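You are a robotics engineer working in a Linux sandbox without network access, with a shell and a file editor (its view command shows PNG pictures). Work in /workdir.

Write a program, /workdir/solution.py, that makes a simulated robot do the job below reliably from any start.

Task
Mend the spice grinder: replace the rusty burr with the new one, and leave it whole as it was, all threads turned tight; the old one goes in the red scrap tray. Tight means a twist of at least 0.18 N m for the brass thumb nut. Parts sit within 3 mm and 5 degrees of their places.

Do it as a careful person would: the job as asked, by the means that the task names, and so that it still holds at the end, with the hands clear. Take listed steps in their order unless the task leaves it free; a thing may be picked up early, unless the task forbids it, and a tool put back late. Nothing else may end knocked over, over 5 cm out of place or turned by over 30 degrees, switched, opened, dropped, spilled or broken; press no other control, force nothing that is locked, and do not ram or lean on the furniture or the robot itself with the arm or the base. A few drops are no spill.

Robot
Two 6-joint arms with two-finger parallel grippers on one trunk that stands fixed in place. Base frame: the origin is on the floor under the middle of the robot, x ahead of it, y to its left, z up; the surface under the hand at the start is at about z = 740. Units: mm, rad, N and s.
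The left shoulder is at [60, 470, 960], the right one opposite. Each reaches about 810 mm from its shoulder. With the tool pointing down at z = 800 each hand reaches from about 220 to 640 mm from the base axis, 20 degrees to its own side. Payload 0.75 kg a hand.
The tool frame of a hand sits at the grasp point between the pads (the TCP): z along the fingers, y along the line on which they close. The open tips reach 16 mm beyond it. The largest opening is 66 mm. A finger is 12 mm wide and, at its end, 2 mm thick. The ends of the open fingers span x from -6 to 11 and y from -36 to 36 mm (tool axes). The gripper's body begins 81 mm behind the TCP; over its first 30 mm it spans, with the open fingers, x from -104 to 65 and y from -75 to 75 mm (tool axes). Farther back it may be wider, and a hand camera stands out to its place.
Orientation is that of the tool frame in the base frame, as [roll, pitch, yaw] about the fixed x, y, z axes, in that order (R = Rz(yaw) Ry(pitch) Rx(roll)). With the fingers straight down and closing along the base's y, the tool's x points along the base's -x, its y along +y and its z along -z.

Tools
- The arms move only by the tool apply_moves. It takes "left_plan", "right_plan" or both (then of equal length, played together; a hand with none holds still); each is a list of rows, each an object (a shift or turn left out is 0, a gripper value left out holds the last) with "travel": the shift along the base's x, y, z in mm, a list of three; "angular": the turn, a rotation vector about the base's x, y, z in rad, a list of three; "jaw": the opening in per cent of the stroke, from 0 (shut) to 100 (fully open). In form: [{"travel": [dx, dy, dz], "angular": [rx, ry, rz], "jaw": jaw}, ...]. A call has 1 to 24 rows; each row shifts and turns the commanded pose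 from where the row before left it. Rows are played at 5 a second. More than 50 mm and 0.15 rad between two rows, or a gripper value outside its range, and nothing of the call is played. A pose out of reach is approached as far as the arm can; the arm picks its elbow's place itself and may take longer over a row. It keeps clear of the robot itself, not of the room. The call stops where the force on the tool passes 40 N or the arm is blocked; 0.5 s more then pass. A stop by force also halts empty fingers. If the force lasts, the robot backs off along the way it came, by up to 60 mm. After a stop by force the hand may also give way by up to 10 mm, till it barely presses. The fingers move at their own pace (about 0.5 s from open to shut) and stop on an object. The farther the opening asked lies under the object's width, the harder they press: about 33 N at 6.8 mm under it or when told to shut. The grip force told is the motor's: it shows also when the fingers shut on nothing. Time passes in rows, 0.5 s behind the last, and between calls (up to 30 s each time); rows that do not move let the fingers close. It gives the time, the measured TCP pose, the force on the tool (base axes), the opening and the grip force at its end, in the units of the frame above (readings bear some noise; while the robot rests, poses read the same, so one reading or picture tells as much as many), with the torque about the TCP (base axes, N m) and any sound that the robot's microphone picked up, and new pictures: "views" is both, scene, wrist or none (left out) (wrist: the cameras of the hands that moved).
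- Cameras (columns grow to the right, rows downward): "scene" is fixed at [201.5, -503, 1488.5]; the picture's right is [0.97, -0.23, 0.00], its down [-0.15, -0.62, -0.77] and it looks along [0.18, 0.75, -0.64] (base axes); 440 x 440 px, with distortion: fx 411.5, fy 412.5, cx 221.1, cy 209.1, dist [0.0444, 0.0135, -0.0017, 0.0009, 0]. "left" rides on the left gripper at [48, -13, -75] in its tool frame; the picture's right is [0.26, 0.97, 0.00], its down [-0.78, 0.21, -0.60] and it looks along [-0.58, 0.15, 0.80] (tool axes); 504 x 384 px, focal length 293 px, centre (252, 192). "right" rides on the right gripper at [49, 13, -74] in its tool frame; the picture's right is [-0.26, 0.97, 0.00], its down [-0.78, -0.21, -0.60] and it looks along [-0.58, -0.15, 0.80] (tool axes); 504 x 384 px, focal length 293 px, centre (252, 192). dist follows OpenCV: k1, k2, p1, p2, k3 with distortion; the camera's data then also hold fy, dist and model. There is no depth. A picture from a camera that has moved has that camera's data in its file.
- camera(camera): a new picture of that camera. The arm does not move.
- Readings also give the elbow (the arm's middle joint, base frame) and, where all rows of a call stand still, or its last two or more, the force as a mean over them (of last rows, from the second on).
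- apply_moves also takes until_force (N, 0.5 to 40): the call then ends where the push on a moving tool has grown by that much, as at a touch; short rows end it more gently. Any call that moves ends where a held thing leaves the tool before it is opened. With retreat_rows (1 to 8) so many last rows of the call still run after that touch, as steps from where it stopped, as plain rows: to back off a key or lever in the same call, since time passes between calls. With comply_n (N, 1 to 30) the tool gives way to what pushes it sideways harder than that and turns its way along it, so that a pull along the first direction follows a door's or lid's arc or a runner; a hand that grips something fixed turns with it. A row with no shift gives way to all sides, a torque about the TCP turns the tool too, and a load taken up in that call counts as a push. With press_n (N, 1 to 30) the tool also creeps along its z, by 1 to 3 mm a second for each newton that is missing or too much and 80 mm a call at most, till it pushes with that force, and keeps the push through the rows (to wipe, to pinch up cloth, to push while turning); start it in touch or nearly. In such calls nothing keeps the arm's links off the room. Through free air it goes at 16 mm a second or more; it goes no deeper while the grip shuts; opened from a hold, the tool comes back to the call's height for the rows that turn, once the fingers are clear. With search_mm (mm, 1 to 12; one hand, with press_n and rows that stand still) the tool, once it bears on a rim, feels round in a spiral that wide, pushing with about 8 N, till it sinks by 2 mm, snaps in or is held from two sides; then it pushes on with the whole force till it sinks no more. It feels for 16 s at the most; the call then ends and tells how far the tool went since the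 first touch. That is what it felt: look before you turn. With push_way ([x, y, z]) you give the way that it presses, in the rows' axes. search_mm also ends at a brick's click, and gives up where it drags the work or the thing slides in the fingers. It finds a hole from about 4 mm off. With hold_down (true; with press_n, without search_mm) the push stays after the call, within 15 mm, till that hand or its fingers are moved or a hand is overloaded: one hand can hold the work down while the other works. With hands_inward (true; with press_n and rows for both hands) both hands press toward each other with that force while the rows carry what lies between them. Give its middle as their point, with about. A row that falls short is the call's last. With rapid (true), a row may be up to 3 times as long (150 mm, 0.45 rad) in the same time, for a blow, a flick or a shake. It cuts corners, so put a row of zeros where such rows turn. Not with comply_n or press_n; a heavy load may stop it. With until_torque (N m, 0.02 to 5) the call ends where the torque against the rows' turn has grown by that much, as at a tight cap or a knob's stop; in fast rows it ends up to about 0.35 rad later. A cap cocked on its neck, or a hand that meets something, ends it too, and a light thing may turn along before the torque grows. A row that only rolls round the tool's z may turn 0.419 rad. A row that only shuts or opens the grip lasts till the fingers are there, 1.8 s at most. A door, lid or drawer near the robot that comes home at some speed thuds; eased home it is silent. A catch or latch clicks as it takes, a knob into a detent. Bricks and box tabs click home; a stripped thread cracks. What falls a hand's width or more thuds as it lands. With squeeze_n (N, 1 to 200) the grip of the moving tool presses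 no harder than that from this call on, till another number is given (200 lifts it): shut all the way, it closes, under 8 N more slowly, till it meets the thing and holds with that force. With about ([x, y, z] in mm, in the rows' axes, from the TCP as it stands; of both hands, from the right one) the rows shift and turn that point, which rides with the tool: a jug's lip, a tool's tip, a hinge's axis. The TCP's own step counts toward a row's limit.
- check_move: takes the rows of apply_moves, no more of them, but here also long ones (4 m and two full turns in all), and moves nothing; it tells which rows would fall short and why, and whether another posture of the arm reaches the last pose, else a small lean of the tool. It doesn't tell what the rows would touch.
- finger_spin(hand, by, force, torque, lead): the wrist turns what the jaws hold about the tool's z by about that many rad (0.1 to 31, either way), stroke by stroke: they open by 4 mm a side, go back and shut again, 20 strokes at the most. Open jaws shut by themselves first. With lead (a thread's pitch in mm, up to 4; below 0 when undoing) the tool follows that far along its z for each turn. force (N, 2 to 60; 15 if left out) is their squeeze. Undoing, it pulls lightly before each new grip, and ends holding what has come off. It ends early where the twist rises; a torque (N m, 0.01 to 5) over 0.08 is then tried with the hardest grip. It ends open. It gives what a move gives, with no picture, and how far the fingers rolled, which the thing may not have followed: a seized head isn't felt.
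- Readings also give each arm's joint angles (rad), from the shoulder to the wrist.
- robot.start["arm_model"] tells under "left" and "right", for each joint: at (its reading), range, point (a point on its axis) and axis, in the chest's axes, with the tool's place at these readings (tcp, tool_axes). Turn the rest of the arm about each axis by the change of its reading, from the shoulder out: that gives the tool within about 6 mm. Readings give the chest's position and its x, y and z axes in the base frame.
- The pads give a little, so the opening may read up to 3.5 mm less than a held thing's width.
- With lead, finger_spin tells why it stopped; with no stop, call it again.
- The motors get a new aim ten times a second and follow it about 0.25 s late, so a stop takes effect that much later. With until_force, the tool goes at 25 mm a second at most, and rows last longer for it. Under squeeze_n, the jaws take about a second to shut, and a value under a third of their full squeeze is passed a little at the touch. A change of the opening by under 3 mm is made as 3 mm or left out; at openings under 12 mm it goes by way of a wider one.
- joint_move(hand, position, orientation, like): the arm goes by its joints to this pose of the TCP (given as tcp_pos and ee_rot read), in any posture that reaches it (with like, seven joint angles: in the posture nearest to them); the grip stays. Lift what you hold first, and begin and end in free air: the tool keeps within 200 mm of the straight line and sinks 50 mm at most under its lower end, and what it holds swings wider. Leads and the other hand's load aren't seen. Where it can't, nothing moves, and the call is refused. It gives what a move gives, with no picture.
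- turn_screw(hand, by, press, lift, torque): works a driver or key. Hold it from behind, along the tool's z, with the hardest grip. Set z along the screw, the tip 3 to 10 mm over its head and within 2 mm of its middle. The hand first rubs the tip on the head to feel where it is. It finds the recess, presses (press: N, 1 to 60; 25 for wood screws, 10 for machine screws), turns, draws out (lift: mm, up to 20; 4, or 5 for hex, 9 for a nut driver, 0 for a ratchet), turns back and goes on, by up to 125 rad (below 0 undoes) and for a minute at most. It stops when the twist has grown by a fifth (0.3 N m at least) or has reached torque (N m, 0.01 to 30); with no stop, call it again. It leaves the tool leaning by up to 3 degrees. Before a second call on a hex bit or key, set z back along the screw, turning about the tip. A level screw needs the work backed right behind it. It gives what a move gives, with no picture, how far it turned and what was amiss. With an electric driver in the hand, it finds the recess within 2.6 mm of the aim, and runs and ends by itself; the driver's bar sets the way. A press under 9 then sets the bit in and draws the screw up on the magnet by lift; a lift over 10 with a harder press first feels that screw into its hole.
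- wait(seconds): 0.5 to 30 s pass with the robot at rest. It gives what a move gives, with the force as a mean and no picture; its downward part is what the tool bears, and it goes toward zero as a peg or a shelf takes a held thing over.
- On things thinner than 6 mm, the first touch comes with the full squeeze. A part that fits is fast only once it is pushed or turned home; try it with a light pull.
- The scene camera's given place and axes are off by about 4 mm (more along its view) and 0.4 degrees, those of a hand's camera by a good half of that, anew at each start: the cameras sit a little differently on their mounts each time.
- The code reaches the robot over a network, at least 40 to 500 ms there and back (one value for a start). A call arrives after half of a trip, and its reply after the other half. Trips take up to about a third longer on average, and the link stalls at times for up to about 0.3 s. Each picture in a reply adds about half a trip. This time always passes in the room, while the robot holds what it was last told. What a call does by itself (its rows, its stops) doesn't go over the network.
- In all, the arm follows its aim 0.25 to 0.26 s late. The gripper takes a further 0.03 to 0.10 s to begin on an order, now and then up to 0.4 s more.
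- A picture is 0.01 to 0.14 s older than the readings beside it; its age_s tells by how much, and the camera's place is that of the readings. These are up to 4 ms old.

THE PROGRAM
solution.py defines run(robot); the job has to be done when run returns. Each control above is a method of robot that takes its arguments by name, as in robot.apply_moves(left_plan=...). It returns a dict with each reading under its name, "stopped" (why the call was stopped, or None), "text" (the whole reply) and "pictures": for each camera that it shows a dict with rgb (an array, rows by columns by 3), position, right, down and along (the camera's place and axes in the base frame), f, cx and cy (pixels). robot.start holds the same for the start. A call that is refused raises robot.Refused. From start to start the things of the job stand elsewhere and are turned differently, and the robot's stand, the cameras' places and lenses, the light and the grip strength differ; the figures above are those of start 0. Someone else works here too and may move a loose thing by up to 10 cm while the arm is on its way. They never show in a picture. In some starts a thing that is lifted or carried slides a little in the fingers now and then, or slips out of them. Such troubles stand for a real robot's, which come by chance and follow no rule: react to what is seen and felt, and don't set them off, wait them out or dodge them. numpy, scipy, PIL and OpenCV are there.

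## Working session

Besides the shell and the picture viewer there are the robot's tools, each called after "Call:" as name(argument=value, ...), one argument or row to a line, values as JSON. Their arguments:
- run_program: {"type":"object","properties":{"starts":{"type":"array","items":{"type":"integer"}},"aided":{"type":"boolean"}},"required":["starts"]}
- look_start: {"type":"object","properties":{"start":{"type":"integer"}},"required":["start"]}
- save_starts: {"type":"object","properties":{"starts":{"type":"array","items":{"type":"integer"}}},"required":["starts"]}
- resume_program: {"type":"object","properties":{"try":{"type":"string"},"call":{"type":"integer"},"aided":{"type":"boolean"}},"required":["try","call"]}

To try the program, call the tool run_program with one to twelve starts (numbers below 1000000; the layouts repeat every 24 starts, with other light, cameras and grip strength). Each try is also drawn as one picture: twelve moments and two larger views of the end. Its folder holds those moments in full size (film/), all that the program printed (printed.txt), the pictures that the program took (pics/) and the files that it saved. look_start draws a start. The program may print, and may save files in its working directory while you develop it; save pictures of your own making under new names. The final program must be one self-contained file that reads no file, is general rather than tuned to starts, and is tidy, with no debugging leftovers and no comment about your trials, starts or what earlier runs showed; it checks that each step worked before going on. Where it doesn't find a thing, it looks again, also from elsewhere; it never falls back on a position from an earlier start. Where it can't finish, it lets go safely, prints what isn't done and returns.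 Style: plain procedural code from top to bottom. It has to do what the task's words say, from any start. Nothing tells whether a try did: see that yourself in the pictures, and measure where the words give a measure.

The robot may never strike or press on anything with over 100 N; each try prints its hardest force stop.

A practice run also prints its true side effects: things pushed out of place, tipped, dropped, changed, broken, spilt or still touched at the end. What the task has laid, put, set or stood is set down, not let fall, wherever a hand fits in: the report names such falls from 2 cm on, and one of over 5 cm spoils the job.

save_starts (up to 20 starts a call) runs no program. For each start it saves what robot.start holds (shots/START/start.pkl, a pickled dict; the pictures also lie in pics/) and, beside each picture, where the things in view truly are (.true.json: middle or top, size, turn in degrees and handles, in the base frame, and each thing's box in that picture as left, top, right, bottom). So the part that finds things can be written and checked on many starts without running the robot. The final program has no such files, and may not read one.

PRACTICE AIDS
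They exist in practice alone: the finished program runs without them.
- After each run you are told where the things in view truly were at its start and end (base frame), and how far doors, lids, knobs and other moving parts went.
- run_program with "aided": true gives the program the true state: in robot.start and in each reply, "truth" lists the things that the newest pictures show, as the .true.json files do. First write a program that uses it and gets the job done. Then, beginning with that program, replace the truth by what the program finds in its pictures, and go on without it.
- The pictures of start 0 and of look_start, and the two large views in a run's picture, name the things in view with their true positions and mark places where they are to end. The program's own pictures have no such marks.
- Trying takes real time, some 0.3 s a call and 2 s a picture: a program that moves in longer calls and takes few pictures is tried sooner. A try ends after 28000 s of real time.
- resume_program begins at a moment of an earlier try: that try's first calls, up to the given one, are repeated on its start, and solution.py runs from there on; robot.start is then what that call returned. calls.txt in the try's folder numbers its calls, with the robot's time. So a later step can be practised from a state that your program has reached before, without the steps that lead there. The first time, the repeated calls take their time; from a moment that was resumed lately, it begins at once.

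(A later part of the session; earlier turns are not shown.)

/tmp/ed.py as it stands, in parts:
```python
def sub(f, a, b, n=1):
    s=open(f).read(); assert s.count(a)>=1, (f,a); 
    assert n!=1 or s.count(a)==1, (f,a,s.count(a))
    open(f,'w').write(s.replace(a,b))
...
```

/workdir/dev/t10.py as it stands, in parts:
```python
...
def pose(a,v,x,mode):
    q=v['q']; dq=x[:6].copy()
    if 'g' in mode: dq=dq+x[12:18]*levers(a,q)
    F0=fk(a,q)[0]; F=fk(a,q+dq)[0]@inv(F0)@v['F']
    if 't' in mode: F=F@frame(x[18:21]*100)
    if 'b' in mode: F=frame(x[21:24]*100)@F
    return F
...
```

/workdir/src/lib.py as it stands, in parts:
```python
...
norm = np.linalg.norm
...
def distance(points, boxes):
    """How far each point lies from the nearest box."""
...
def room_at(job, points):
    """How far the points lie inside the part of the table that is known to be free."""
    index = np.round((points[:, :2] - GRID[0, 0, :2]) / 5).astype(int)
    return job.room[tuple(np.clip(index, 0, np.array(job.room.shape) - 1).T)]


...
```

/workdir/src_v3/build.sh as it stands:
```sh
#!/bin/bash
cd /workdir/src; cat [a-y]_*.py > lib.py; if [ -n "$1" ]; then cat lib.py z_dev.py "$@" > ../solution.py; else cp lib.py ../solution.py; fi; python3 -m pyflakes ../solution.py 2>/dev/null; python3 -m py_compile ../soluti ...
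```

```bash
cd /workdir/src; cat g_hand.py h_shaft.py
```

```text
# ---------------------------------------------------------------- choosing grips and places

def places_for(job, part, where):
    """The poses that a part may take on the grinder or in the tray."""
    if where == "tray":
        return [job.tray.pose @ upright((0, 0, TRAY_FLOOR), yaw) for yaw in np.arange(12) * np.pi / 6]
    count = 1 if part is job.hopper else min(part.folds, 12)
    return [job.base.pose @ upright((0, 0, part.seat), yaw)
            for yaw in np.arange(count) * 2 * np.pi / count]


def lean_of(hand):
    return np.arccos(min(1.0, -hand[2, 2]))


def strain(job, arm, part, grip, pose, where):
    """How awkward it is to hold a part so at a place; infinite where it cannot be done."""
    hand = pose @ inv(grip)
    steepest = 1 if where != "grinder" else 0.05 if part is job.nut else 0.4
    if lean_of(hand) > steepest or not reachable(arm, hand):
        return np.inf
    near = {"table": [], "tray": [job.tray.name],
            "grinder": ["shaft"] + [item.name for item in grinder(job)[1:]]}[where]
    room = clearance(job, arm, hand, part.lie.width + 20, near + [part.name])
    top = raised(hand, STUD_TOP - part.seat - part.bore if where == "grinder" else 30)
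    return (2 * lean_of(hand) + 0.3 * abs(solve(arm, hand)[5]) + max(0, stretch(arm, top) - 570) / 25
            + max(0, 12 - room) / 5 if room > 1 else np.inf)


def best_place(job, arm, part, grip, where):
    """The least awkward pose on the grinder or in the tray, with its strain."""
    if where == "grinder" and arm is not job.main:
        return np.inf, None
    return min(((strain(job, arm, part, grip, pose, where), pose)
                for pose in places_for(job, part, where)), key=lambda one: one[0])


def grips_for(part, lie):
    """Poses that a part lying so may have in the tool, each with a cost for how far from upright."""
    grips, standing = [], lie is part.lies[0]
    for pitch, yaw in product(LEANS if standing else PITCHES, lie.yaws):
        hand = pointing_down(carry(lie.pose, lie.handle), yaw, pitch) @ frame(-np.array(lie.pad))
        lowest = carry(hand, finger_corners(lie.width, 1, [FINGER_TIP]))[:, 2].min()
        grip = inv(drawn_back(hand, max(0, 2 - lowest) / np.cos(pitch))) @ lie.pose
        grips.append((0 if standing else 10 * max(lean_of(inv(grip)), 0.7), grip))
    return grips


def choose_grip(job, part, where):
    """The arm and the grip best suited to take a part where it is to go, or to stand it up."""
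    options = [(cost + strain(job, arm, part, grip, part.pose, part.place), arm, grip)
               for arm in ([job.main] if part.place == "grinder" else job.arms)
               for cost, grip in grips_for(part, part.lie)]
    best, choice = np.inf, None
    for cost, arm, grip in sorted(options, key=lambda one: one[0]):
        if cost < best and where != "table":
            cost += min(best_place(job, arm, part, grip, where)[0], 6)
        if cost < best:
            best, choice = cost, (arm, grip)
    if choice is None:
        raise DeadEnd(f"the {part.name} is out of reach")
    return choice


def cost_to_lay(job, arm, pose):
    """How awkward it is to let the held part go in a pose, and to stand it up from there."""
    part, tilt = arm.held, tilt_of(pose)
    cost = strain(job, arm, part, arm.grip, pose, "table")
    if tilt < 0.75 or cost == np.inf:
        return cost + 6 * tilt
    side = part.lies[1]
    lying = upright((*pose[:2, 3], TABLE), np.arctan2(pose[1, 2], pose[0, 2])) @ side.pose
    return cost + 60 * (tilt - 1.6) ** 2 + min(more + strain(job, arm, part, grip, lying, "table")
                                               for more, grip in grips_for(part, side))


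def parking_place(job, arm, taker):
    """A free place on the table for the held part, handy for the arm that is to take it next."""
    part, spots = arm.held, GRID[::3, ::3].reshape(-1, 3)
    own = np.arctan2(-arm.grip[0, 2], -arm.grip[2, 2])      # the tool's pitch, were the part upright
    standing = part.lie is part.lies[0]
    turns = [pointing_down((0, 0, 0), swing, pitch) @ arm.grip for swing in np.arange(8) * np.pi / 4
             for pitch in ([own] if standing else PITCHES)]
    turns = [resting(part, frame(-turn[:3, 3]) @ turn) for turn in turns]
    taken = obstacles(job) + [(pose, -30, 30) for pose in job.blocked]
    free = np.minimum(room_at(job, spots), distance(spots, taken)) - part.high[0]
    away = norm(spots[:, :2] - taker.points[1][:2], axis=1)
    toil = (abs(away - (420 if standing else 370)) + 0.2 * norm(spots - part.pose[:3, 3], axis=1)
            + 3 * np.maximum(0, (70 if standing else 150) - free))
    for index in np.argsort(toil):
        if free[index] > 20 and norm(spots[index, :2] - arm.points[1][:2]) < 720:
            poses = [upright(spots[index], bearing(arm, spots[index])) @ turn for turn in turns]
            costs = [cost_to_lay(job, arm, pose) for pose in poses]
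            if min(costs) < (3.5 if standing else 40):
                return poses[np.argmin(costs)]
    raise DeadEnd(f"there is no free place for the {part.name}")


# ---------------------------------------------------------------- taking and putting down

def close_on(arm, part):
    set_jaw(arm, 0)
    if abs(arm.width - part.lie.width) > 3.5:
        set_jaw(arm, part.lie.width + 20)
        part.place = "lost"
        raise Trouble(f"the fingers missed the {part.name}")
    arm.grip = inv(tool(arm)) @ part.pose
    arm.grip[1, 3] -= carry(arm.grip, part.lie.handle)[1]
    arm.held, part.place = part, "hand"
    part.pose = tool(arm) @ arm.grip


def let_go(arm, place):
    ease(arm)
    part = arm.held
    arm.held, part.place = None, place
    set_jaw(arm, part.lie.width + 20)


def reach_for(job, part, where):
    """Bring the open fingers round a part, looking at it on the way; give the arm."""
    whole = job.base if part.place == "grinder" else part
    for attempt in range(4):
        arm, grip = choose_grip(job, part, where)
        use(job, arm)
        set_jaw(arm, part.lie.width + 26)
        expected = part.pose
        travel(job, arm, drawn_back(part.pose @ inv(grip), 56))
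        reset_aim(arm)
        if not locate(job, steady_look(arm), whole, wide=attempt > 1):
            if whole is part:
                break
            search(job, whole)
            continue
        change = gap(expected, part.pose)
        if norm(change[:3]) > 8 or norm(change[3:]) > 0.3:
            continue
        move(arm, drawn_back(part.pose @ inv(grip), 25), step=12)
        settle(arm, drawn_back(part.pose @ inv(grip), 25), 2.5)
        move(arm, drawn_back(part.pose @ inv(grip), 2), step=6, until_force=12)
        seen = not arm.stopped and locate(job, steady_look(arm), whole)
        if seen and norm((inv(tool(arm)) @ part.pose @ inv(grip))[:3, 3] * (0.5, 1, 0.6)) < 8:
            settle(arm, part.pose @ inv(grip), 1.1)
            if apart(tool(arm), part.pose @ inv(grip)) < 4:
                return arm
        move(arm, drawn_back(tool(arm), 50), step=12)
    part.place = "lost"
    raise Trouble(f"the fingers did not get round the {part.name}")


def lower(arm, pose):
    """Lower the held part onto a pose till it bears; tell how far above the pose that is."""
    above = arm.held.pose[2, 3] - pose[2, 3]
    for _ in range(8):
        move(arm, raised(pose, min(-5, above - 6)) @ inv(arm.grip), step=3, until_force=6)
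        before, above = above, arm.held.pose[2, 3] - pose[2, 3]
        pushing = arm.stopped or arm.force[2] > 1.5
        if above < -12 or pushing and (above < 2 or above > before - 1):
            break
    return above


def set_down(job, arm, pose, place):
    """Put the held part down; one that does not stand upright has to be looked at again."""
    part = arm.held
    travel(job, arm, raised(pose, 40) @ inv(arm.grip))
    if not -12 < lower(arm, pose) < 14:
        move(arm, raised(tool(arm), 50), step=10)
        job.blocked.append(frame(pose[:3, 3]))
        raise Trouble(f"the {part.name} does not come to rest where it should")
    let_go(arm, place if tilt_of(pose) < 0.1 else "lost")
    part.lie = part.lies[0]
    part.pose = upright((*part.pose[:2, 3], pose[2, 3]), yaw_of(part.pose))
    move(arm, drawn_back(tool(arm), 50), step=12)


def tip_up_hopper(job):
    """Tip the toppled hopper back onto its foot with a level push at the top of its rim."""
    def stroke(arm, yaw):
        return [within_reach(arm, level_of(job.hopper) @ pointing_down((x, 0, 107), yaw))
                for x in (85, -35)]

    def room(choice):
        return min(clearance(job, choice[0], pose, 30, [job.hopper.name]) if reachable(choice[0], pose)
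                   else -np.inf for pose in stroke(*choice))

    arm, yaw = max(product(job.arms, (0, np.pi)), key=room)
    if room((arm, yaw)) < 0:
        raise DeadEnd("the toppled hopper is out of reach")
    use(job, arm)
    set_jaw(arm, 30)
    start, end = stroke(arm, yaw)
    travel(job, arm, raised(start, 40))
    settle(arm, start, 3)
    move(arm, end, step=6)
    move(arm, raised(tool(arm), 60), step=12)
    job.hopper.place = "lost"


def seen_in_tray(job, view, part):
    locate(job, view, job.tray)
    motion, share = fit(view, scene_of([part]), scene_of([job.tray]), part.pose, (5, 5, 1, 0.01, 0.01, 0.3))
    part.pose = motion @ part.pose
    return share > 0.3 and (abs(carry(inv(job.tray.pose), part.pose[:3, 3])[:2]) < (45, 30)).all()


def put_in_tray(job, arm):
    """Stand the held part in the tray, if this arm can do that."""
    part = arm.held
    for _ in range(3):
        cost, pose = best_place(job, arm, part, arm.grip, "tray")
        if cost == np.inf:
            return
        expected = job.tray.pose
        travel(job, arm, raised(pose, 110) @ inv(arm.grip))
        if not locate(job, steady_look(arm), job.tray):
            search(job, job.tray)
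        elif apart(expected, job.tray.pose) < 10:
            set_down(job, arm, job.tray.pose @ inv(expected) @ pose, "tray")
            if not seen_in_tray(job, steady_look(arm), part):
                part.place = "lost"
            return


# ---------------------------------------------------------------- work on the shaft

def height_of(part):
    return part.pose[2, 3] - TABLE


def on_shaft(job, height, yaw):
    """An upright pose on the shaft's axis."""
    return upright(carry(job.base.pose, (0, 0, height)), yaw)


def draw_off(job, arm):
    """Lift the held part straight up and off the shaft."""
    part = arm.held
    yaw = yaw_of(part.pose)
    for height in (STUD_TOP - part.bore + 4, STUD_TOP + 20):
        for _ in range(6):
            if height_of(part) > height - 4:
                break
            move(arm, on_shaft(job, height, yaw) @ inv(arm.grip), step=5, until_force=14)
        else:
            lower(arm, on_shaft(job, part.seat, yaw))
            let_go(arm, "lost")
            raise Trouble(f"the {part.name} sticks on the shaft")


def feel_round(arm, radius):
    """Lead the part round in a widening spiral while it bears lightly on the shaft."""
    rows = np.arange(22)
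    radii = radius * np.minimum(1, 0.3 + rows / 22)
    shifts = ring(radii, min(0, arm.force[2] - 4) * 1.5, rows * np.pi / 4)
    play(arm, [frame(shift) @ arm.aim for shift in shifts] + [arm.aim] * 2)


def slide_on(job, arm, turn):
    """Thread the held part onto the shaft and push it home; tell whether it went."""
    part = arm.held
    travel(job, arm, on_shaft(job, STUD_TOP + 30, yaw_of(job.base.pose) + turn) @ inv(arm.grip))
    entry = STUD_TOP - part.bore + 8
    for height in (STUD_TOP + 15, entry):
        view = steady_look(arm)
        if not locate(job, view, job.base) and height > entry:
            search(job, job.base)
            return False
        if part is job.new:         # the round neck may have rolled between the pads
            motion, _ = fit(view, scene_of([part]), [], raised(part.pose, part.high[2]),
                            (2, 2, 1, 0.01, 0.01, 0.15), (4, 3, 2, 2))
            arm.grip = arm.grip @ upright((0, 0, 0), 0.4 * yaw_of(motion))
        yaw = yaw_of(job.base.pose) + turn
        settle(arm, on_shaft(job, height, yaw) @ inv(arm.grip), 0.8, 7)
    home = on_shaft(job, NUT_FREE if part is job.nut else part.seat, yaw)
    for radius in (5, 7, 9, 11):
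        above = lower(arm, home)
        if above < 2.5:
            return True
        feel_round(arm, radius)
    if lower(arm, home) < 8:        # the part may hang lower in the fingers than it did
        return True
    draw_off(job, arm)
    return False


def read_shaft(job, view, part):
    """Measure how high and how turned a part sits on the shaft; tell whether it is seen there."""
    turn = yaw_of(part.pose) - yaw_of(job.base.pose)
    part.place, part.lie = "grinder", part.lies[0]
    part.pose = on_shaft(job, part.seat, yaw_of(part.pose))
    locate(job, view, job.base)
    tries = []
    for height in {part.seat, part.seat + 6, part.seat + 11, max(part.seat, SHOULDER - part.bore)}:
        pose = on_shaft(job, height, yaw_of(job.base.pose) + turn)
        motion, share = fit(view, [(part.solids, pose)], rest_of(job, [part]), pose,
                            (0.5, 0.5, 2, 0.01, 0.1 if part is job.crank else 0.01, 0.1))
        pose = motion @ pose
        tries.append((share - np.clip(0.01 * (pose[2, 3] - TABLE - part.seat - 1), 0, 0.07), pose))
    share, pose = max(tries, key=lambda one: one[0])
    part.pose = on_shaft(job, pose[2, 3] - TABLE, yaw_of(pose))
    if share < 0.3:
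        part.place = "lost"
    return share >= 0.3


def roll(arm, angle, pace=0.41, **options):
    """Turn the tool about its own axis; angles above zero screw in."""
    turns = np.linspace(0, angle, int(abs(angle) / pace) + 2)[1:]
    play(arm, [arm.aim @ frame(turn=(0, 0, turn)) for turn in turns], **options)


def regrip_nut(job, arm, wrist, height):
    """Open, swing the wrist to an angle, centre the fingers on the nut and close again."""
    def grasp():
        place = carry(job.nut.pose, job.nut.lie.handle)
        return pointing_down(place, yaw_of(tool(arm)) + np.pi) @ frame(-np.array(job.nut.lie.pad))

    if arm.held:
        let_go(arm, "grinder")
    job.nut.pose = raised(job.base.pose, height)
    for _ in range(3):
        if tool(arm)[2, 3] < grasp()[2, 3] - 2:     # the fingertips have to pass over the crank
            move(arm, raised(grasp(), 2), step=4)
    roll(arm, arm.angles[5] - wrist)
    locate(job, steady_look(arm), job.base)
    settle(arm, grasp(), 1.3)
    close_on(arm, job.nut)


def unscrew(job, arm):
    """Turn the nut till it can be lifted."""
    height = height_of(job.nut)
    for stroke in range(15):
        regrip_nut(job, arm, -SWING / 2, height)
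        if stroke or height < NUT_FREE - 1.2:
            roll(arm, -SWING)
            height = min(height + PITCH * SWING / (2 * np.pi), NUT_FREE)
        if height > NUT_FREE - 1.2:
            before = tool(arm)
            move(arm, raised(before, 7), step=2)
            if tool(arm)[2, 3] > before[2, 3] + 3.5:
                return
            move(arm, raised(before, -2), step=2)
    let_go(arm, "grinder")
    raise Trouble("the thumb nut does not come off")


def feels_tight(arm):
    """Turn on in small steps; tell whether the twist has reached its mark twice running."""
    twists = [0]
    for _ in range(6):
        roll(arm, 0.05)
        twists.append(arm.moment[2])
        if min(twists[-2:]) > TWIST:
            return True
    return False


def tighten(job, arm):
    """Run the nut down its thread till it is tight."""
    height, tight = NUT_FREE, False
    for _ in range(16):
        regrip_nut(job, arm, SWING / 2, height)
        roll(arm, SWING, 0.41 if height > job.nut.seat + 2 else 0.17, until_torque=0.2)
        height = max(height - PITCH * (SWING / 2 - arm.angles[5]) / (2 * np.pi), job.nut.seat)
        tight = (arm.stopped or arm.moment[2] > 0.2) and feels_tight(arm)
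        if tight:
            break
    let_go(arm, "grinder")
    if not tight or height > job.nut.seat + 2.5:
        raise Trouble("the thumb nut does not run down tight")


def check_seat(job, arm, part, height, turn):
    """Lift the hand and see that a part sits at this height and turn."""
    move(arm, raised(tool(arm), 45), step=12)
    seen = read_shaft(job, steady_look(arm), part)
    move(arm, raised(tool(arm), max(0, TABLE + STUD_TOP + 40 - tool(arm)[2, 3])), step=15)
    seat = on_shaft(job, height, yaw_of(job.base.pose) + turn)
    error = gap(seat, part.pose)
    askew = part.folds <= 2 and abs(error[5]) > 0.065
    if not seen or askew or error[2] > (8 if part is job.crank else 4.5):
        raise Trouble(f"the {part.name} does not sit right")
    part.pose = seat


def mount(job, arm):
    """Put the held part in its seat, if it is held fit for that, and see that it sits right."""
    part = arm.held
    cost, seat = best_place(job, arm, part, arm.grip, "grinder")
    if cost > 6:
        return
    turn = yaw_of(seat) - yaw_of(job.base.pose)
    if not slide_on(job, arm, turn):
        return
    let_go(arm, "grinder")
    if part is job.nut:
        check_seat(job, arm, part, NUT_FREE, turn)
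        tighten(job, reach_for(job, part, "table"))
    check_seat(job, arm, part, part.seat, turn)
```

```bash
cd /workdir/src; cat i_job.py; cat x2.py xrun.py z_dev.py xdrop.py x6.py; cat ../lg.sh ../final.py
```

```text
# ---------------------------------------------------------------- the job

def find_lost(job, part):
    """Look for a part that is not where it should be: on the shaft if it was over it."""
    if norm(part.pose[:2, 3] - job.base.pose[:2, 3]) < 20 and tilt_of(part.pose) < 0.5:
        view = look_at(job, job.main, middle_of(job.base), 130)
        if view and read_shaft(job, view, part):
            return
    search(job, part)
    part.place = "table"


def take(job, part, where):
    """Grip a part and lift it clear."""
    arm = reach_for(job, part, where)
    mounted = part.place == "grinder"
    if mounted and part is job.nut:
        unscrew(job, arm)
    else:
        close_on(arm, part)
    if mounted:
        draw_off(job, arm)
    else:
        move(arm, raised(tool(arm), 30), step=10)


def put(job, arm, where):
    """Put the held part where it belongs, or else on the table to be taken anew."""
    if where == "tray":
        put_in_tray(job, arm)
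    if where == "grinder":
        mount(job, arm)
    if arm.held:
        taker = nearest_arm(job, job.tray.pose[:3, 3]) if where == "tray" else job.main
        set_down(job, arm, parking_place(job, arm, taker), "table")


def back_off(job):
    """Raise the hands that are down among the things."""
    for arm in job.arms:
        if not arm.held and arm.width < 30:
            set_jaw(arm, 40)
        height = tool(arm)[2, 3]
        if height < TABLE + 250:
            move(arm, raised(tool(arm), min(110, TABLE + 260 - height)), step=15)


def holder(job):
    return next((arm for arm in job.arms if arm.held), None)


def persist(job, tries, step, *what):
    """Do a step, starting it over after a mishap."""
    for _ in range(tries):
        try:
            if step(job, *what):
                return
        except (Trouble, job.robot.Refused) as trouble:
            print(f"{trouble}; trying again")
            back_off(job)
    raise DeadEnd(f"{tries} tries were of no avail")


def deliver(job, part, where):
    """Bring a part to the table, the tray or the grinder, or nearer; tell whether it is there."""
    if part.place == "lost":
        find_lost(job, part)
    if part is job.hopper and part.lie is not part.lies[0]:
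        tip_up_hopper(job)
    elif not part.place == where == "table":
        if part.place != "hand":
            take(job, part, where)
        put(job, holder(job), where)
    return part.place == where


def withdraw(job):
    """Set down whatever is still held, and take both hands away."""
    arm = holder(job)
    try:
        if arm:
            set_down(job, arm, parking_place(job, arm, arm), "table")
    except (Trouble, DeadEnd, job.robot.Refused):
        if arm.held:
            lower(arm, raised(arm.held.pose, TABLE - arm.held.pose[2, 3]))
            let_go(arm, "lost")
    back_off(job)
    use(job, None)


def run(robot):
    job = make_things()
    job.robot, job.arms = robot, [make_arm(robot, name) for name in ("left", "right")]
    steps = [(job.nut, "table"), (job.crank, "table"), (job.hopper, "table"), (job.old, "tray"),
             (job.new, "grinder"), (job.hopper, "grinder"), (job.crank, "grinder"), (job.nut, "grinder")]
    try:
        persist(job, 3, get_bearings)
        while steps:
            persist(job, 14, deliver, *steps[0])
            steps.pop(0)
    except (Trouble, DeadEnd, robot.Refused) as trouble:
        print(f"Giving up: {trouble}.")
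    for part, where in steps:
        print(f"Not done: bringing the {part.name} to the {where}.")
    try:
        withdraw(job)
    except (Trouble, robot.Refused) as trouble:
        print(f"Not done: taking the hands away; {trouble}.")
_find_lost = find_lost
def find_lost(job, part):
    snapshot(job, 'lost ' + part.name); log('   LOST at', part.pose[:3, 3] - job.base.pose[:3, 3])
    builtins.print('lost', DEV.calls, part.name, (part.pose[:3, 3] - job.base.pose[:3, 3]).round())
    _find_lost(job, part)
    snapshot(job, 'found ' + part.name)
    t = ([t for n, t in DEV.truth.items() if part.name in n and 'centre' in t] + [dict(centre=0, tilt=0)])[0]
    builtins.print('found', DEV.calls, part.name, part.place, middle_of(part).round(), round(np.degrees(tilt_of(part.pose))), t['centre'], t['tilt'])
STEPS = (('nut', 'table'), ('crank', 'table'), ('hopper', 'table'), ('old', 'tray'), ('new', 'grinder'), ('hopper', 'grinder'), ('crank', 'grinder'), ('nut', 'grinder'))
def steps(job, first=0, last=8):
    for name, where in STEPS[first:last]:
        part = getattr(job, name); persist(job, 14, deliver, part, where); snapshot(job, 'done ' + part.name)
_make_things = make_things
def make_things():
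    DEV.job = job = _make_things(); job.arms = []
    return job
_deliver = deliver
def deliver(job, part, where):
    ok = _deliver(job, part, where)
    if ok: snapshot(job, 'done ' + part.name)
    return ok
_bearings = get_bearings
def get_bearings(job):
    _bearings(job); snapshot(job, 'bearings'); return True
_withdraw = withdraw
def withdraw(job):
    snapshot(job, 'before end'); _withdraw(job); snapshot(job, 'end')
_run = run
def run(robot): dev_run(robot, _run)
# ================= dev harness
import pickle, time, traceback, os, builtins
np.set_printoptions(precision=1, suppress=True, linewidth=200)
DEV = SimpleNamespace(calls=0, job=None, views=[], t0=time.time(), truth={}, t=0, quiet=False, n='', log=None, hook=None)
def log(*a):
    if DEV.log is None: DEV.log = open('log.txt', 'w')
    builtins.print(*a, file=DEV.log, flush=True)
def print(*a):
    if 'slipped' in a[0]: return log('PRINT', *a)
    log('PRINT', *a); builtins.print(*a)
class Rec:
    def __init__(s, r): s.r = r; s.start = r.start; s.Refused = r.Refused
    def __getattr__(s, n):
        def f(**k):
            dropped = DEV.hook(n, k) if DEV.hook else False
            r = getattr(s.r, n)(**k)
            if dropped: r = dict(r); r['stopped'] = 'the held thing left the tool (practice drop)'
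            DEV.calls += 1; DEV.last = r; DEV.kw = k; DEV.t = r.get('t', DEV.t); DEV.n = n
            for t in r.get('truth', []): DEV.truth[t['name']] = t
            if r.get('stopped'): log('   STOP', DEV.calls, r['stopped'])
            for l in r['text'].split('\n'):
                if not any(l.startswith(p) for p in ('left_', 'right_', 't:', 'chest', 'truth', 'left joints allow', 'right joints allow')) and n != 'camera' and l.strip() and l != r.get('stopped'): log('   TEXT', DEV.calls, l[:300])
            return r
        return f
_take = take_readings
def take_readings(arm, reply):
    _take(arm, reply)
    if DEV.job is not None and 'joint_move' in DEV.n: note(arm)
_play = play
def play(arm, aims, *a, **k):
    _play(arm, aims, *a, **k); note(arm)
def note(arm):
    if DEV.job is not None and not DEV.quiet:
        import sys
        T = tool(arm); s = ''
        f = sys._getframe(1); names = []
        while f and len(names) < 3:
            if f.f_code.co_name not in ('play', 'move', 'f', 'take_readings'): names.append(f.f_code.co_name)
            f = f.f_back
        if arm.held and DEV.job.base.pose is not None:
            P = inv(DEV.job.base.pose) @ arm.held.pose
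            if norm(P[:2, 3]) < 30: s = f'rel {P[:3, 3]} {np.degrees([-P[1, 2], P[0, 2], yaw_of(P)])}'
        log(f'{DEV.calls:4d} {DEV.t:6.1f} {arm.name[0]} {"/".join(names[:2])} {T[:3, 3]} q5 {arm.angles[5]:.2f} w {arm.width} F {arm.force} M {(arm.moment*100).round().astype(int)} sl {(lag_of(arm)*1000).round().astype(int) if hasattr(arm, "aim") else 0}', s)
_view_of = view_of
def view_of(arm, picture):
    v = _view_of(arm, picture); v.call = DEV.calls
    j = DEV.job
    lean = SimpleNamespace(**vars(v)); lean.rgb = v.rgb.astype(np.uint8); lean.hues = None
    DEV.views.append(dict(view=lean, call=DEV.calls, fits=[], truth=dict(DEV.truth), things={t.name: (None if t.pose is None else t.pose.copy(), t.place) for t in j.things}, offsets=arm.offsets.copy(), mount=arm.mount.copy(), eye=v.eye.copy()))
    if arm.held:
        for n, t in DEV.truth.items():
            if 'centre' in t and arm.held.name.split()[-1] in n and (arm.held.name in n or 'burr' not in n):
                h = arm.held; c = carry(h.pose, (h.low + h.high) / 2)
                b = DEV.truth.get('spice grinder base'); off = np.r_[np.array(b['centre'][:2]) - j.base.pose[:2, 3], 0]
                DEV.err = np.array(t['centre']) - c - off; DEV.views[-1]['err'] = DEV.err; DEV.views[-1]['grip'] = arm.grip.copy(); DEV.views[-1]['held'] = h.name
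                log('       T', n, DEV.err, 'tool', DEV.err @ tool(arm)[:3, :3], f"yaw {(t['yaw'] - np.degrees(yaw_of(h.pose)) + 180) % 360 - 180:.1f} tilt {t['tilt']} vs {np.degrees(tilt_of(h.pose)):.1f}")
    return v
_fit = fit
def fit(view, scene, others, pivot, spread, *a, **k):
    m, share = _fit(view, scene, others, pivot, spread, *a, **k)
    name = [t.name for t in DEV.job.things if any(s is scene[0][0] for s in [t.solids] + [l.solids for l in t.lies])]
    d = inv(pivot) @ m @ pivot
    log(f'       fit {view.call} {name} share {share:.2f} moved {d[:3, 3]} {np.degrees(gap(np.eye(4), d)[3:])}')
    for v in DEV.views:
        if v['call'] == view.call and v['view'].arm is view.arm: v['view'].eye = view.eye; v['fits'].append(dict(scene=scene, others=others, motion=m, share=share, eye=view.eye.copy(), pivot=pivot, spread=spread, name=name))
    return m, share
def strip(job):
    rs = [a.robot for a in job.arms]
    for a in job.arms: a.robot = None
    job.robot = None
    return rs
def snapshot(job, name):
    rs = strip(job); pickle.dump(job, open(f'state_{DEV.calls}.pkl', 'wb'))
    for a, r in zip(job.arms, rs): a.robot = job.robot = r
    log(f'== {name}: call {DEV.calls} t {DEV.t} real {time.time()-DEV.t0:.0f} cpu {time.process_time():.0f}')
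    for t in job.things:
        if t.pose is not None: log('      S', t.name, t.place, t.pose[:3, 3], f'yaw {np.degrees(yaw_of(t.pose)):.1f} tilt {np.degrees(tilt_of(t.pose)):.1f}')
    for a in job.arms: log('      S', a.name, np.degrees(a.offsets), a.mount[:3], np.degrees(a.mount[3:]))
    truth('')
def truth(*names):
    for n, t in DEV.truth.items():
        if 'centre' in t and any(k in n for k in names): log('       TT', n, t['centre'], t['yaw'], t['tilt'], t['foot_top_z'])
def dump():
    if DEV.job is None: return
    strip(DEV.job)
    for v in DEV.views: v['view'].rgb = v['view'].rgb.astype(np.uint8); v['view'].hues = None
    pickle.dump(DEV.views, open('views.pkl', 'wb'))
def fresh(robot):
    job = make_things(); job.arms = [make_arm(robot, n) for n in ('left', 'right')]; DEV.job = job; job.robot = robot
    return job
def load(robot, path):
    job = pickle.load(open(path, 'rb')); DEV.calls = int(path.split('_')[-1][:-4]); new = make_things()
    for a, b in zip(job.things, new.things):
        vars(a).update({k: v for k, v in vars(b).items() if k not in ('pose', 'place')})
    for k, v in vars(new).items():
        if k not in vars(job): setattr(job, k, v)
    for a in job.arms: a.robot = job.robot = robot
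    job.base.lie.folds = 4
    for t in job.things:
        if t.lies and t.pose is not None: t.lie = min(t.lies, key=lambda l: norm(l.pose[2, :3] - t.pose[2, :3]))
    DEV.job = job
    return job
def dev_run(robot, body):
    try: body(Rec(robot))
    except Exception as e:
        log(traceback.format_exc()); builtins.print('EXC', DEV.calls, repr(e))
        if DEV.job is not None: snapshot(DEV.job, 'exception')
    dump()
_find_lost = find_lost
def tell(job, part, tag):
    t = [t for n, t in DEV.truth.items() if part.name in n and 'centre' in t][0]
    b = DEV.truth['spice grinder base']
    rel = (np.array(t['centre']) - np.r_[b['centre'][:2], TABLE]) @ upright((0, 0, 0), np.radians(b['yaw']))[:3, :3]
    builtins.print(tag, DEV.calls, part.name, rel.round(), t['tilt'])
def find_lost(job, part):
    snapshot(job, 'lost ' + part.name)
    for roll in (0, 1.4, -1.4): look_at(job, job.main, middle_of(job.base), 200, roll=roll)
    tell(job, part, f'fell d={DEV.d:.0f}'); DEV.d = 0
    _find_lost(job, part)
def body(robot):
    job = fresh(robot); get_bearings(job); snapshot(job, 'bearings')
    rng = np.random.default_rng(int(job.base.pose[0, 3] * 100)); DEV.armed = DEV.d = 0
    def hook(n, k):
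        import sys
        names = []; f = sys._getframe()
        while f: names.append(f.f_code.co_name); f = f.f_back
        arm = [a for a in job.arms if a.held and a.name + '_plan' in k]
        if not (DEV.armed and n == 'apply_moves' and arm and 'travel' in names): return False
        arm = arm[0]; rows = k[arm.name + '_plan']
        far = norm((arm.held.pose[:3, 3] + np.cumsum([[0, 0, 0]] + [r['travel'] for r in rows], 0) - job.base.pose[:3, 3])[:, :2], axis=1) > DEV.armed
        cross = np.flatnonzero(far[1:] != far[:-1])
        if not len(cross): return False
        i = int(cross[0]); rows += [dict(travel=[0, 0, 0]) for _ in range(3)]
        rows[i]['jaw'] = 100 * (arm.width + 8) / 66; rows[i + 2]['jaw'] = 0; del rows[min(24, i + 3):]
        DEV.d = DEV.armed; DEV.armed = False
        return True
    DEV.hook = hook
    for name, where in STEPS:
        part = getattr(job, name)
        DEV.armed = rng.uniform(10, 100) if rng.random() < dict(nut=0.7, crank=0.35, hopper=0.6, old=1, new=1)[name] else 0
        try: persist(job, 14, deliver, part, where)
        except DeadEnd as e:
            tell(job, part, f'DEAD {e}'); snapshot(job, 'dead')
            if where == 'grinder' or name in ('crank', 'hopper'): break
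        if name == 'hopper' and where == 'table' and job.nut.place == 'lost':
            for roll in (0, 1.4, -1.4): look_at(job, job.main, middle_of(job.base), 200, roll=roll)
            tell(job, job.nut, 'after')
        snapshot(job, 'done ' + part.name)
        if name == 'crank' and where == 'grinder': break
    use(job, None)
def run(robot): dev_run(robot, body)
def run(robot):
    def body(robot):
        job = load(robot, '/workdir/runs/027_start40/state_309.pkl')
        persist(job, 14, deliver, job.hopper, 'grinder'); snapshot(job, 'done')
    dev_run(robot, body)
#!/bin/bash
# lg.sh run from to : compact log
awk -v a=$2 -v b=$3 '{ if ($1 ~ /^[0-9]+$/) c=$1; if (c>=a && c<=b) print }' runs/$1/log.txt | grep -v -E "^ +(S|TT) " | sed -E 's/\[ +/[/g; s/ +\]/]/g; s/ +/ /g; s/\. / /g; s/\.\]/]/g; s/^ //' | sed -E "s/ sl \[[^]]*\]//" | cut -c1-${4:-200}
import sys,glob,re,numpy as np,ast
for d in sorted(glob.glob(f'/workdir/runs/{sys.argv[1]}_*'),key=lambda s:int(s.split('start')[-1])):
    first={};last={};head=''
    for l in open(d+'/log.txt'):
        if l.startswith('=='): head=l.strip()
        m=re.match(r'\s+TT (.*?) (\[.*?\]) (\S+) (\S+) (\[.*\])',l)
        if m:
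            v=(np.array(ast.literal_eval(m[2])),float(m[3]),float(m[4]),ast.literal_eval(m[5])); first.setdefault(m[1],v); last[m[1]]=v
    def g(D,k): return [v for n,v in D.items() if k in n][0]
    try:
        b0,b1=g(first,'base'),g(last,'base'); s=f"base {np.linalg.norm(b1[0]-b0[0]):.0f}/{b1[1]-b0[1]:.0f}"
        for k0,k1,fold in (('rusty','new',90),('hopper','hopper',360),('crank','crank',360),('nut','nut',1)):
            a,b=g(first,k0),g(last,k1); e=(b[0]-b1[0])-(a[0]-b0[0]); y=((b[1]-b1[1])-(a[1]-b0[1])+fold/2)%fold-fold/2
            s+=f" | {k1} {e[0]:.0f},{e[1]:.0f},{e[2]:.0f} y{y:.0f} t{b[2]:.0f}"
        s+=f" | old {np.linalg.norm((g(last,'rusty')[0]-g(last,'tray')[0])[:2]):.0f} t{g(last,'rusty')[2]:.0f}"
    except IndexError: s='?'
    print(d.split('_')[-1],s,'|',head[3:40])
```

```bash
cd /workdir/src; cat /tmp/ed.py; sed -i 's/_find_lost/_lost2/g' xdrop.py
python3 - <<'E'
import sys; sys.path.insert(0,'/tmp')
from ed import *
sub('g_hand.py','''    free = np.minimum(room_at(job, spots), distance(spots, taken)) - part.high[0]
    away = norm(spots[:, :2] - taker.points[1][:2], axis=1)
    toil = (abs(away - (420 if standing else 370)) + 0.2 * norm(spots - part.pose[:3, 3], axis=1)
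            + 3 * np.maximum(0, (70 if standing else 150) - free))
''','''    room = room_at(job, spots)
    free = np.minimum(room, distance(spots, taken)) - part.high[0]
    away = norm(spots[:, :2] - taker.points[1][:2], axis=1)
    toil = (abs(away - (420 if standing else 370)) + 0.2 * norm(spots - part.pose[:3, 3], axis=1)
            + 3 * np.maximum(0, (70 if standing else 150) - free) + 0.6 * np.maximum(0, 170 - room))
''')
E
./build.sh x2.py xrun.py; df -h /workdir | tail -1; du -sh /workdir/runs
```

```text
def sub(f, a, b, n=1):
    s=open(f).read(); assert s.count(a)>=1, (f,a); 
    assert n!=1 or s.count(a)==1, (f,a,s.count(a))
    open(f,'w').write(s.replace(a,b))
def cut(f, start, end, new):
    s=open(f).read(); i=s.index(start); j=s.index(end,i+1) if end else len(s)
    open(f,'w').write(s[:i]+new+s[j:])
/dev/vda        252G   12G   70G  14% /
8.2G	/workdir/runs
```

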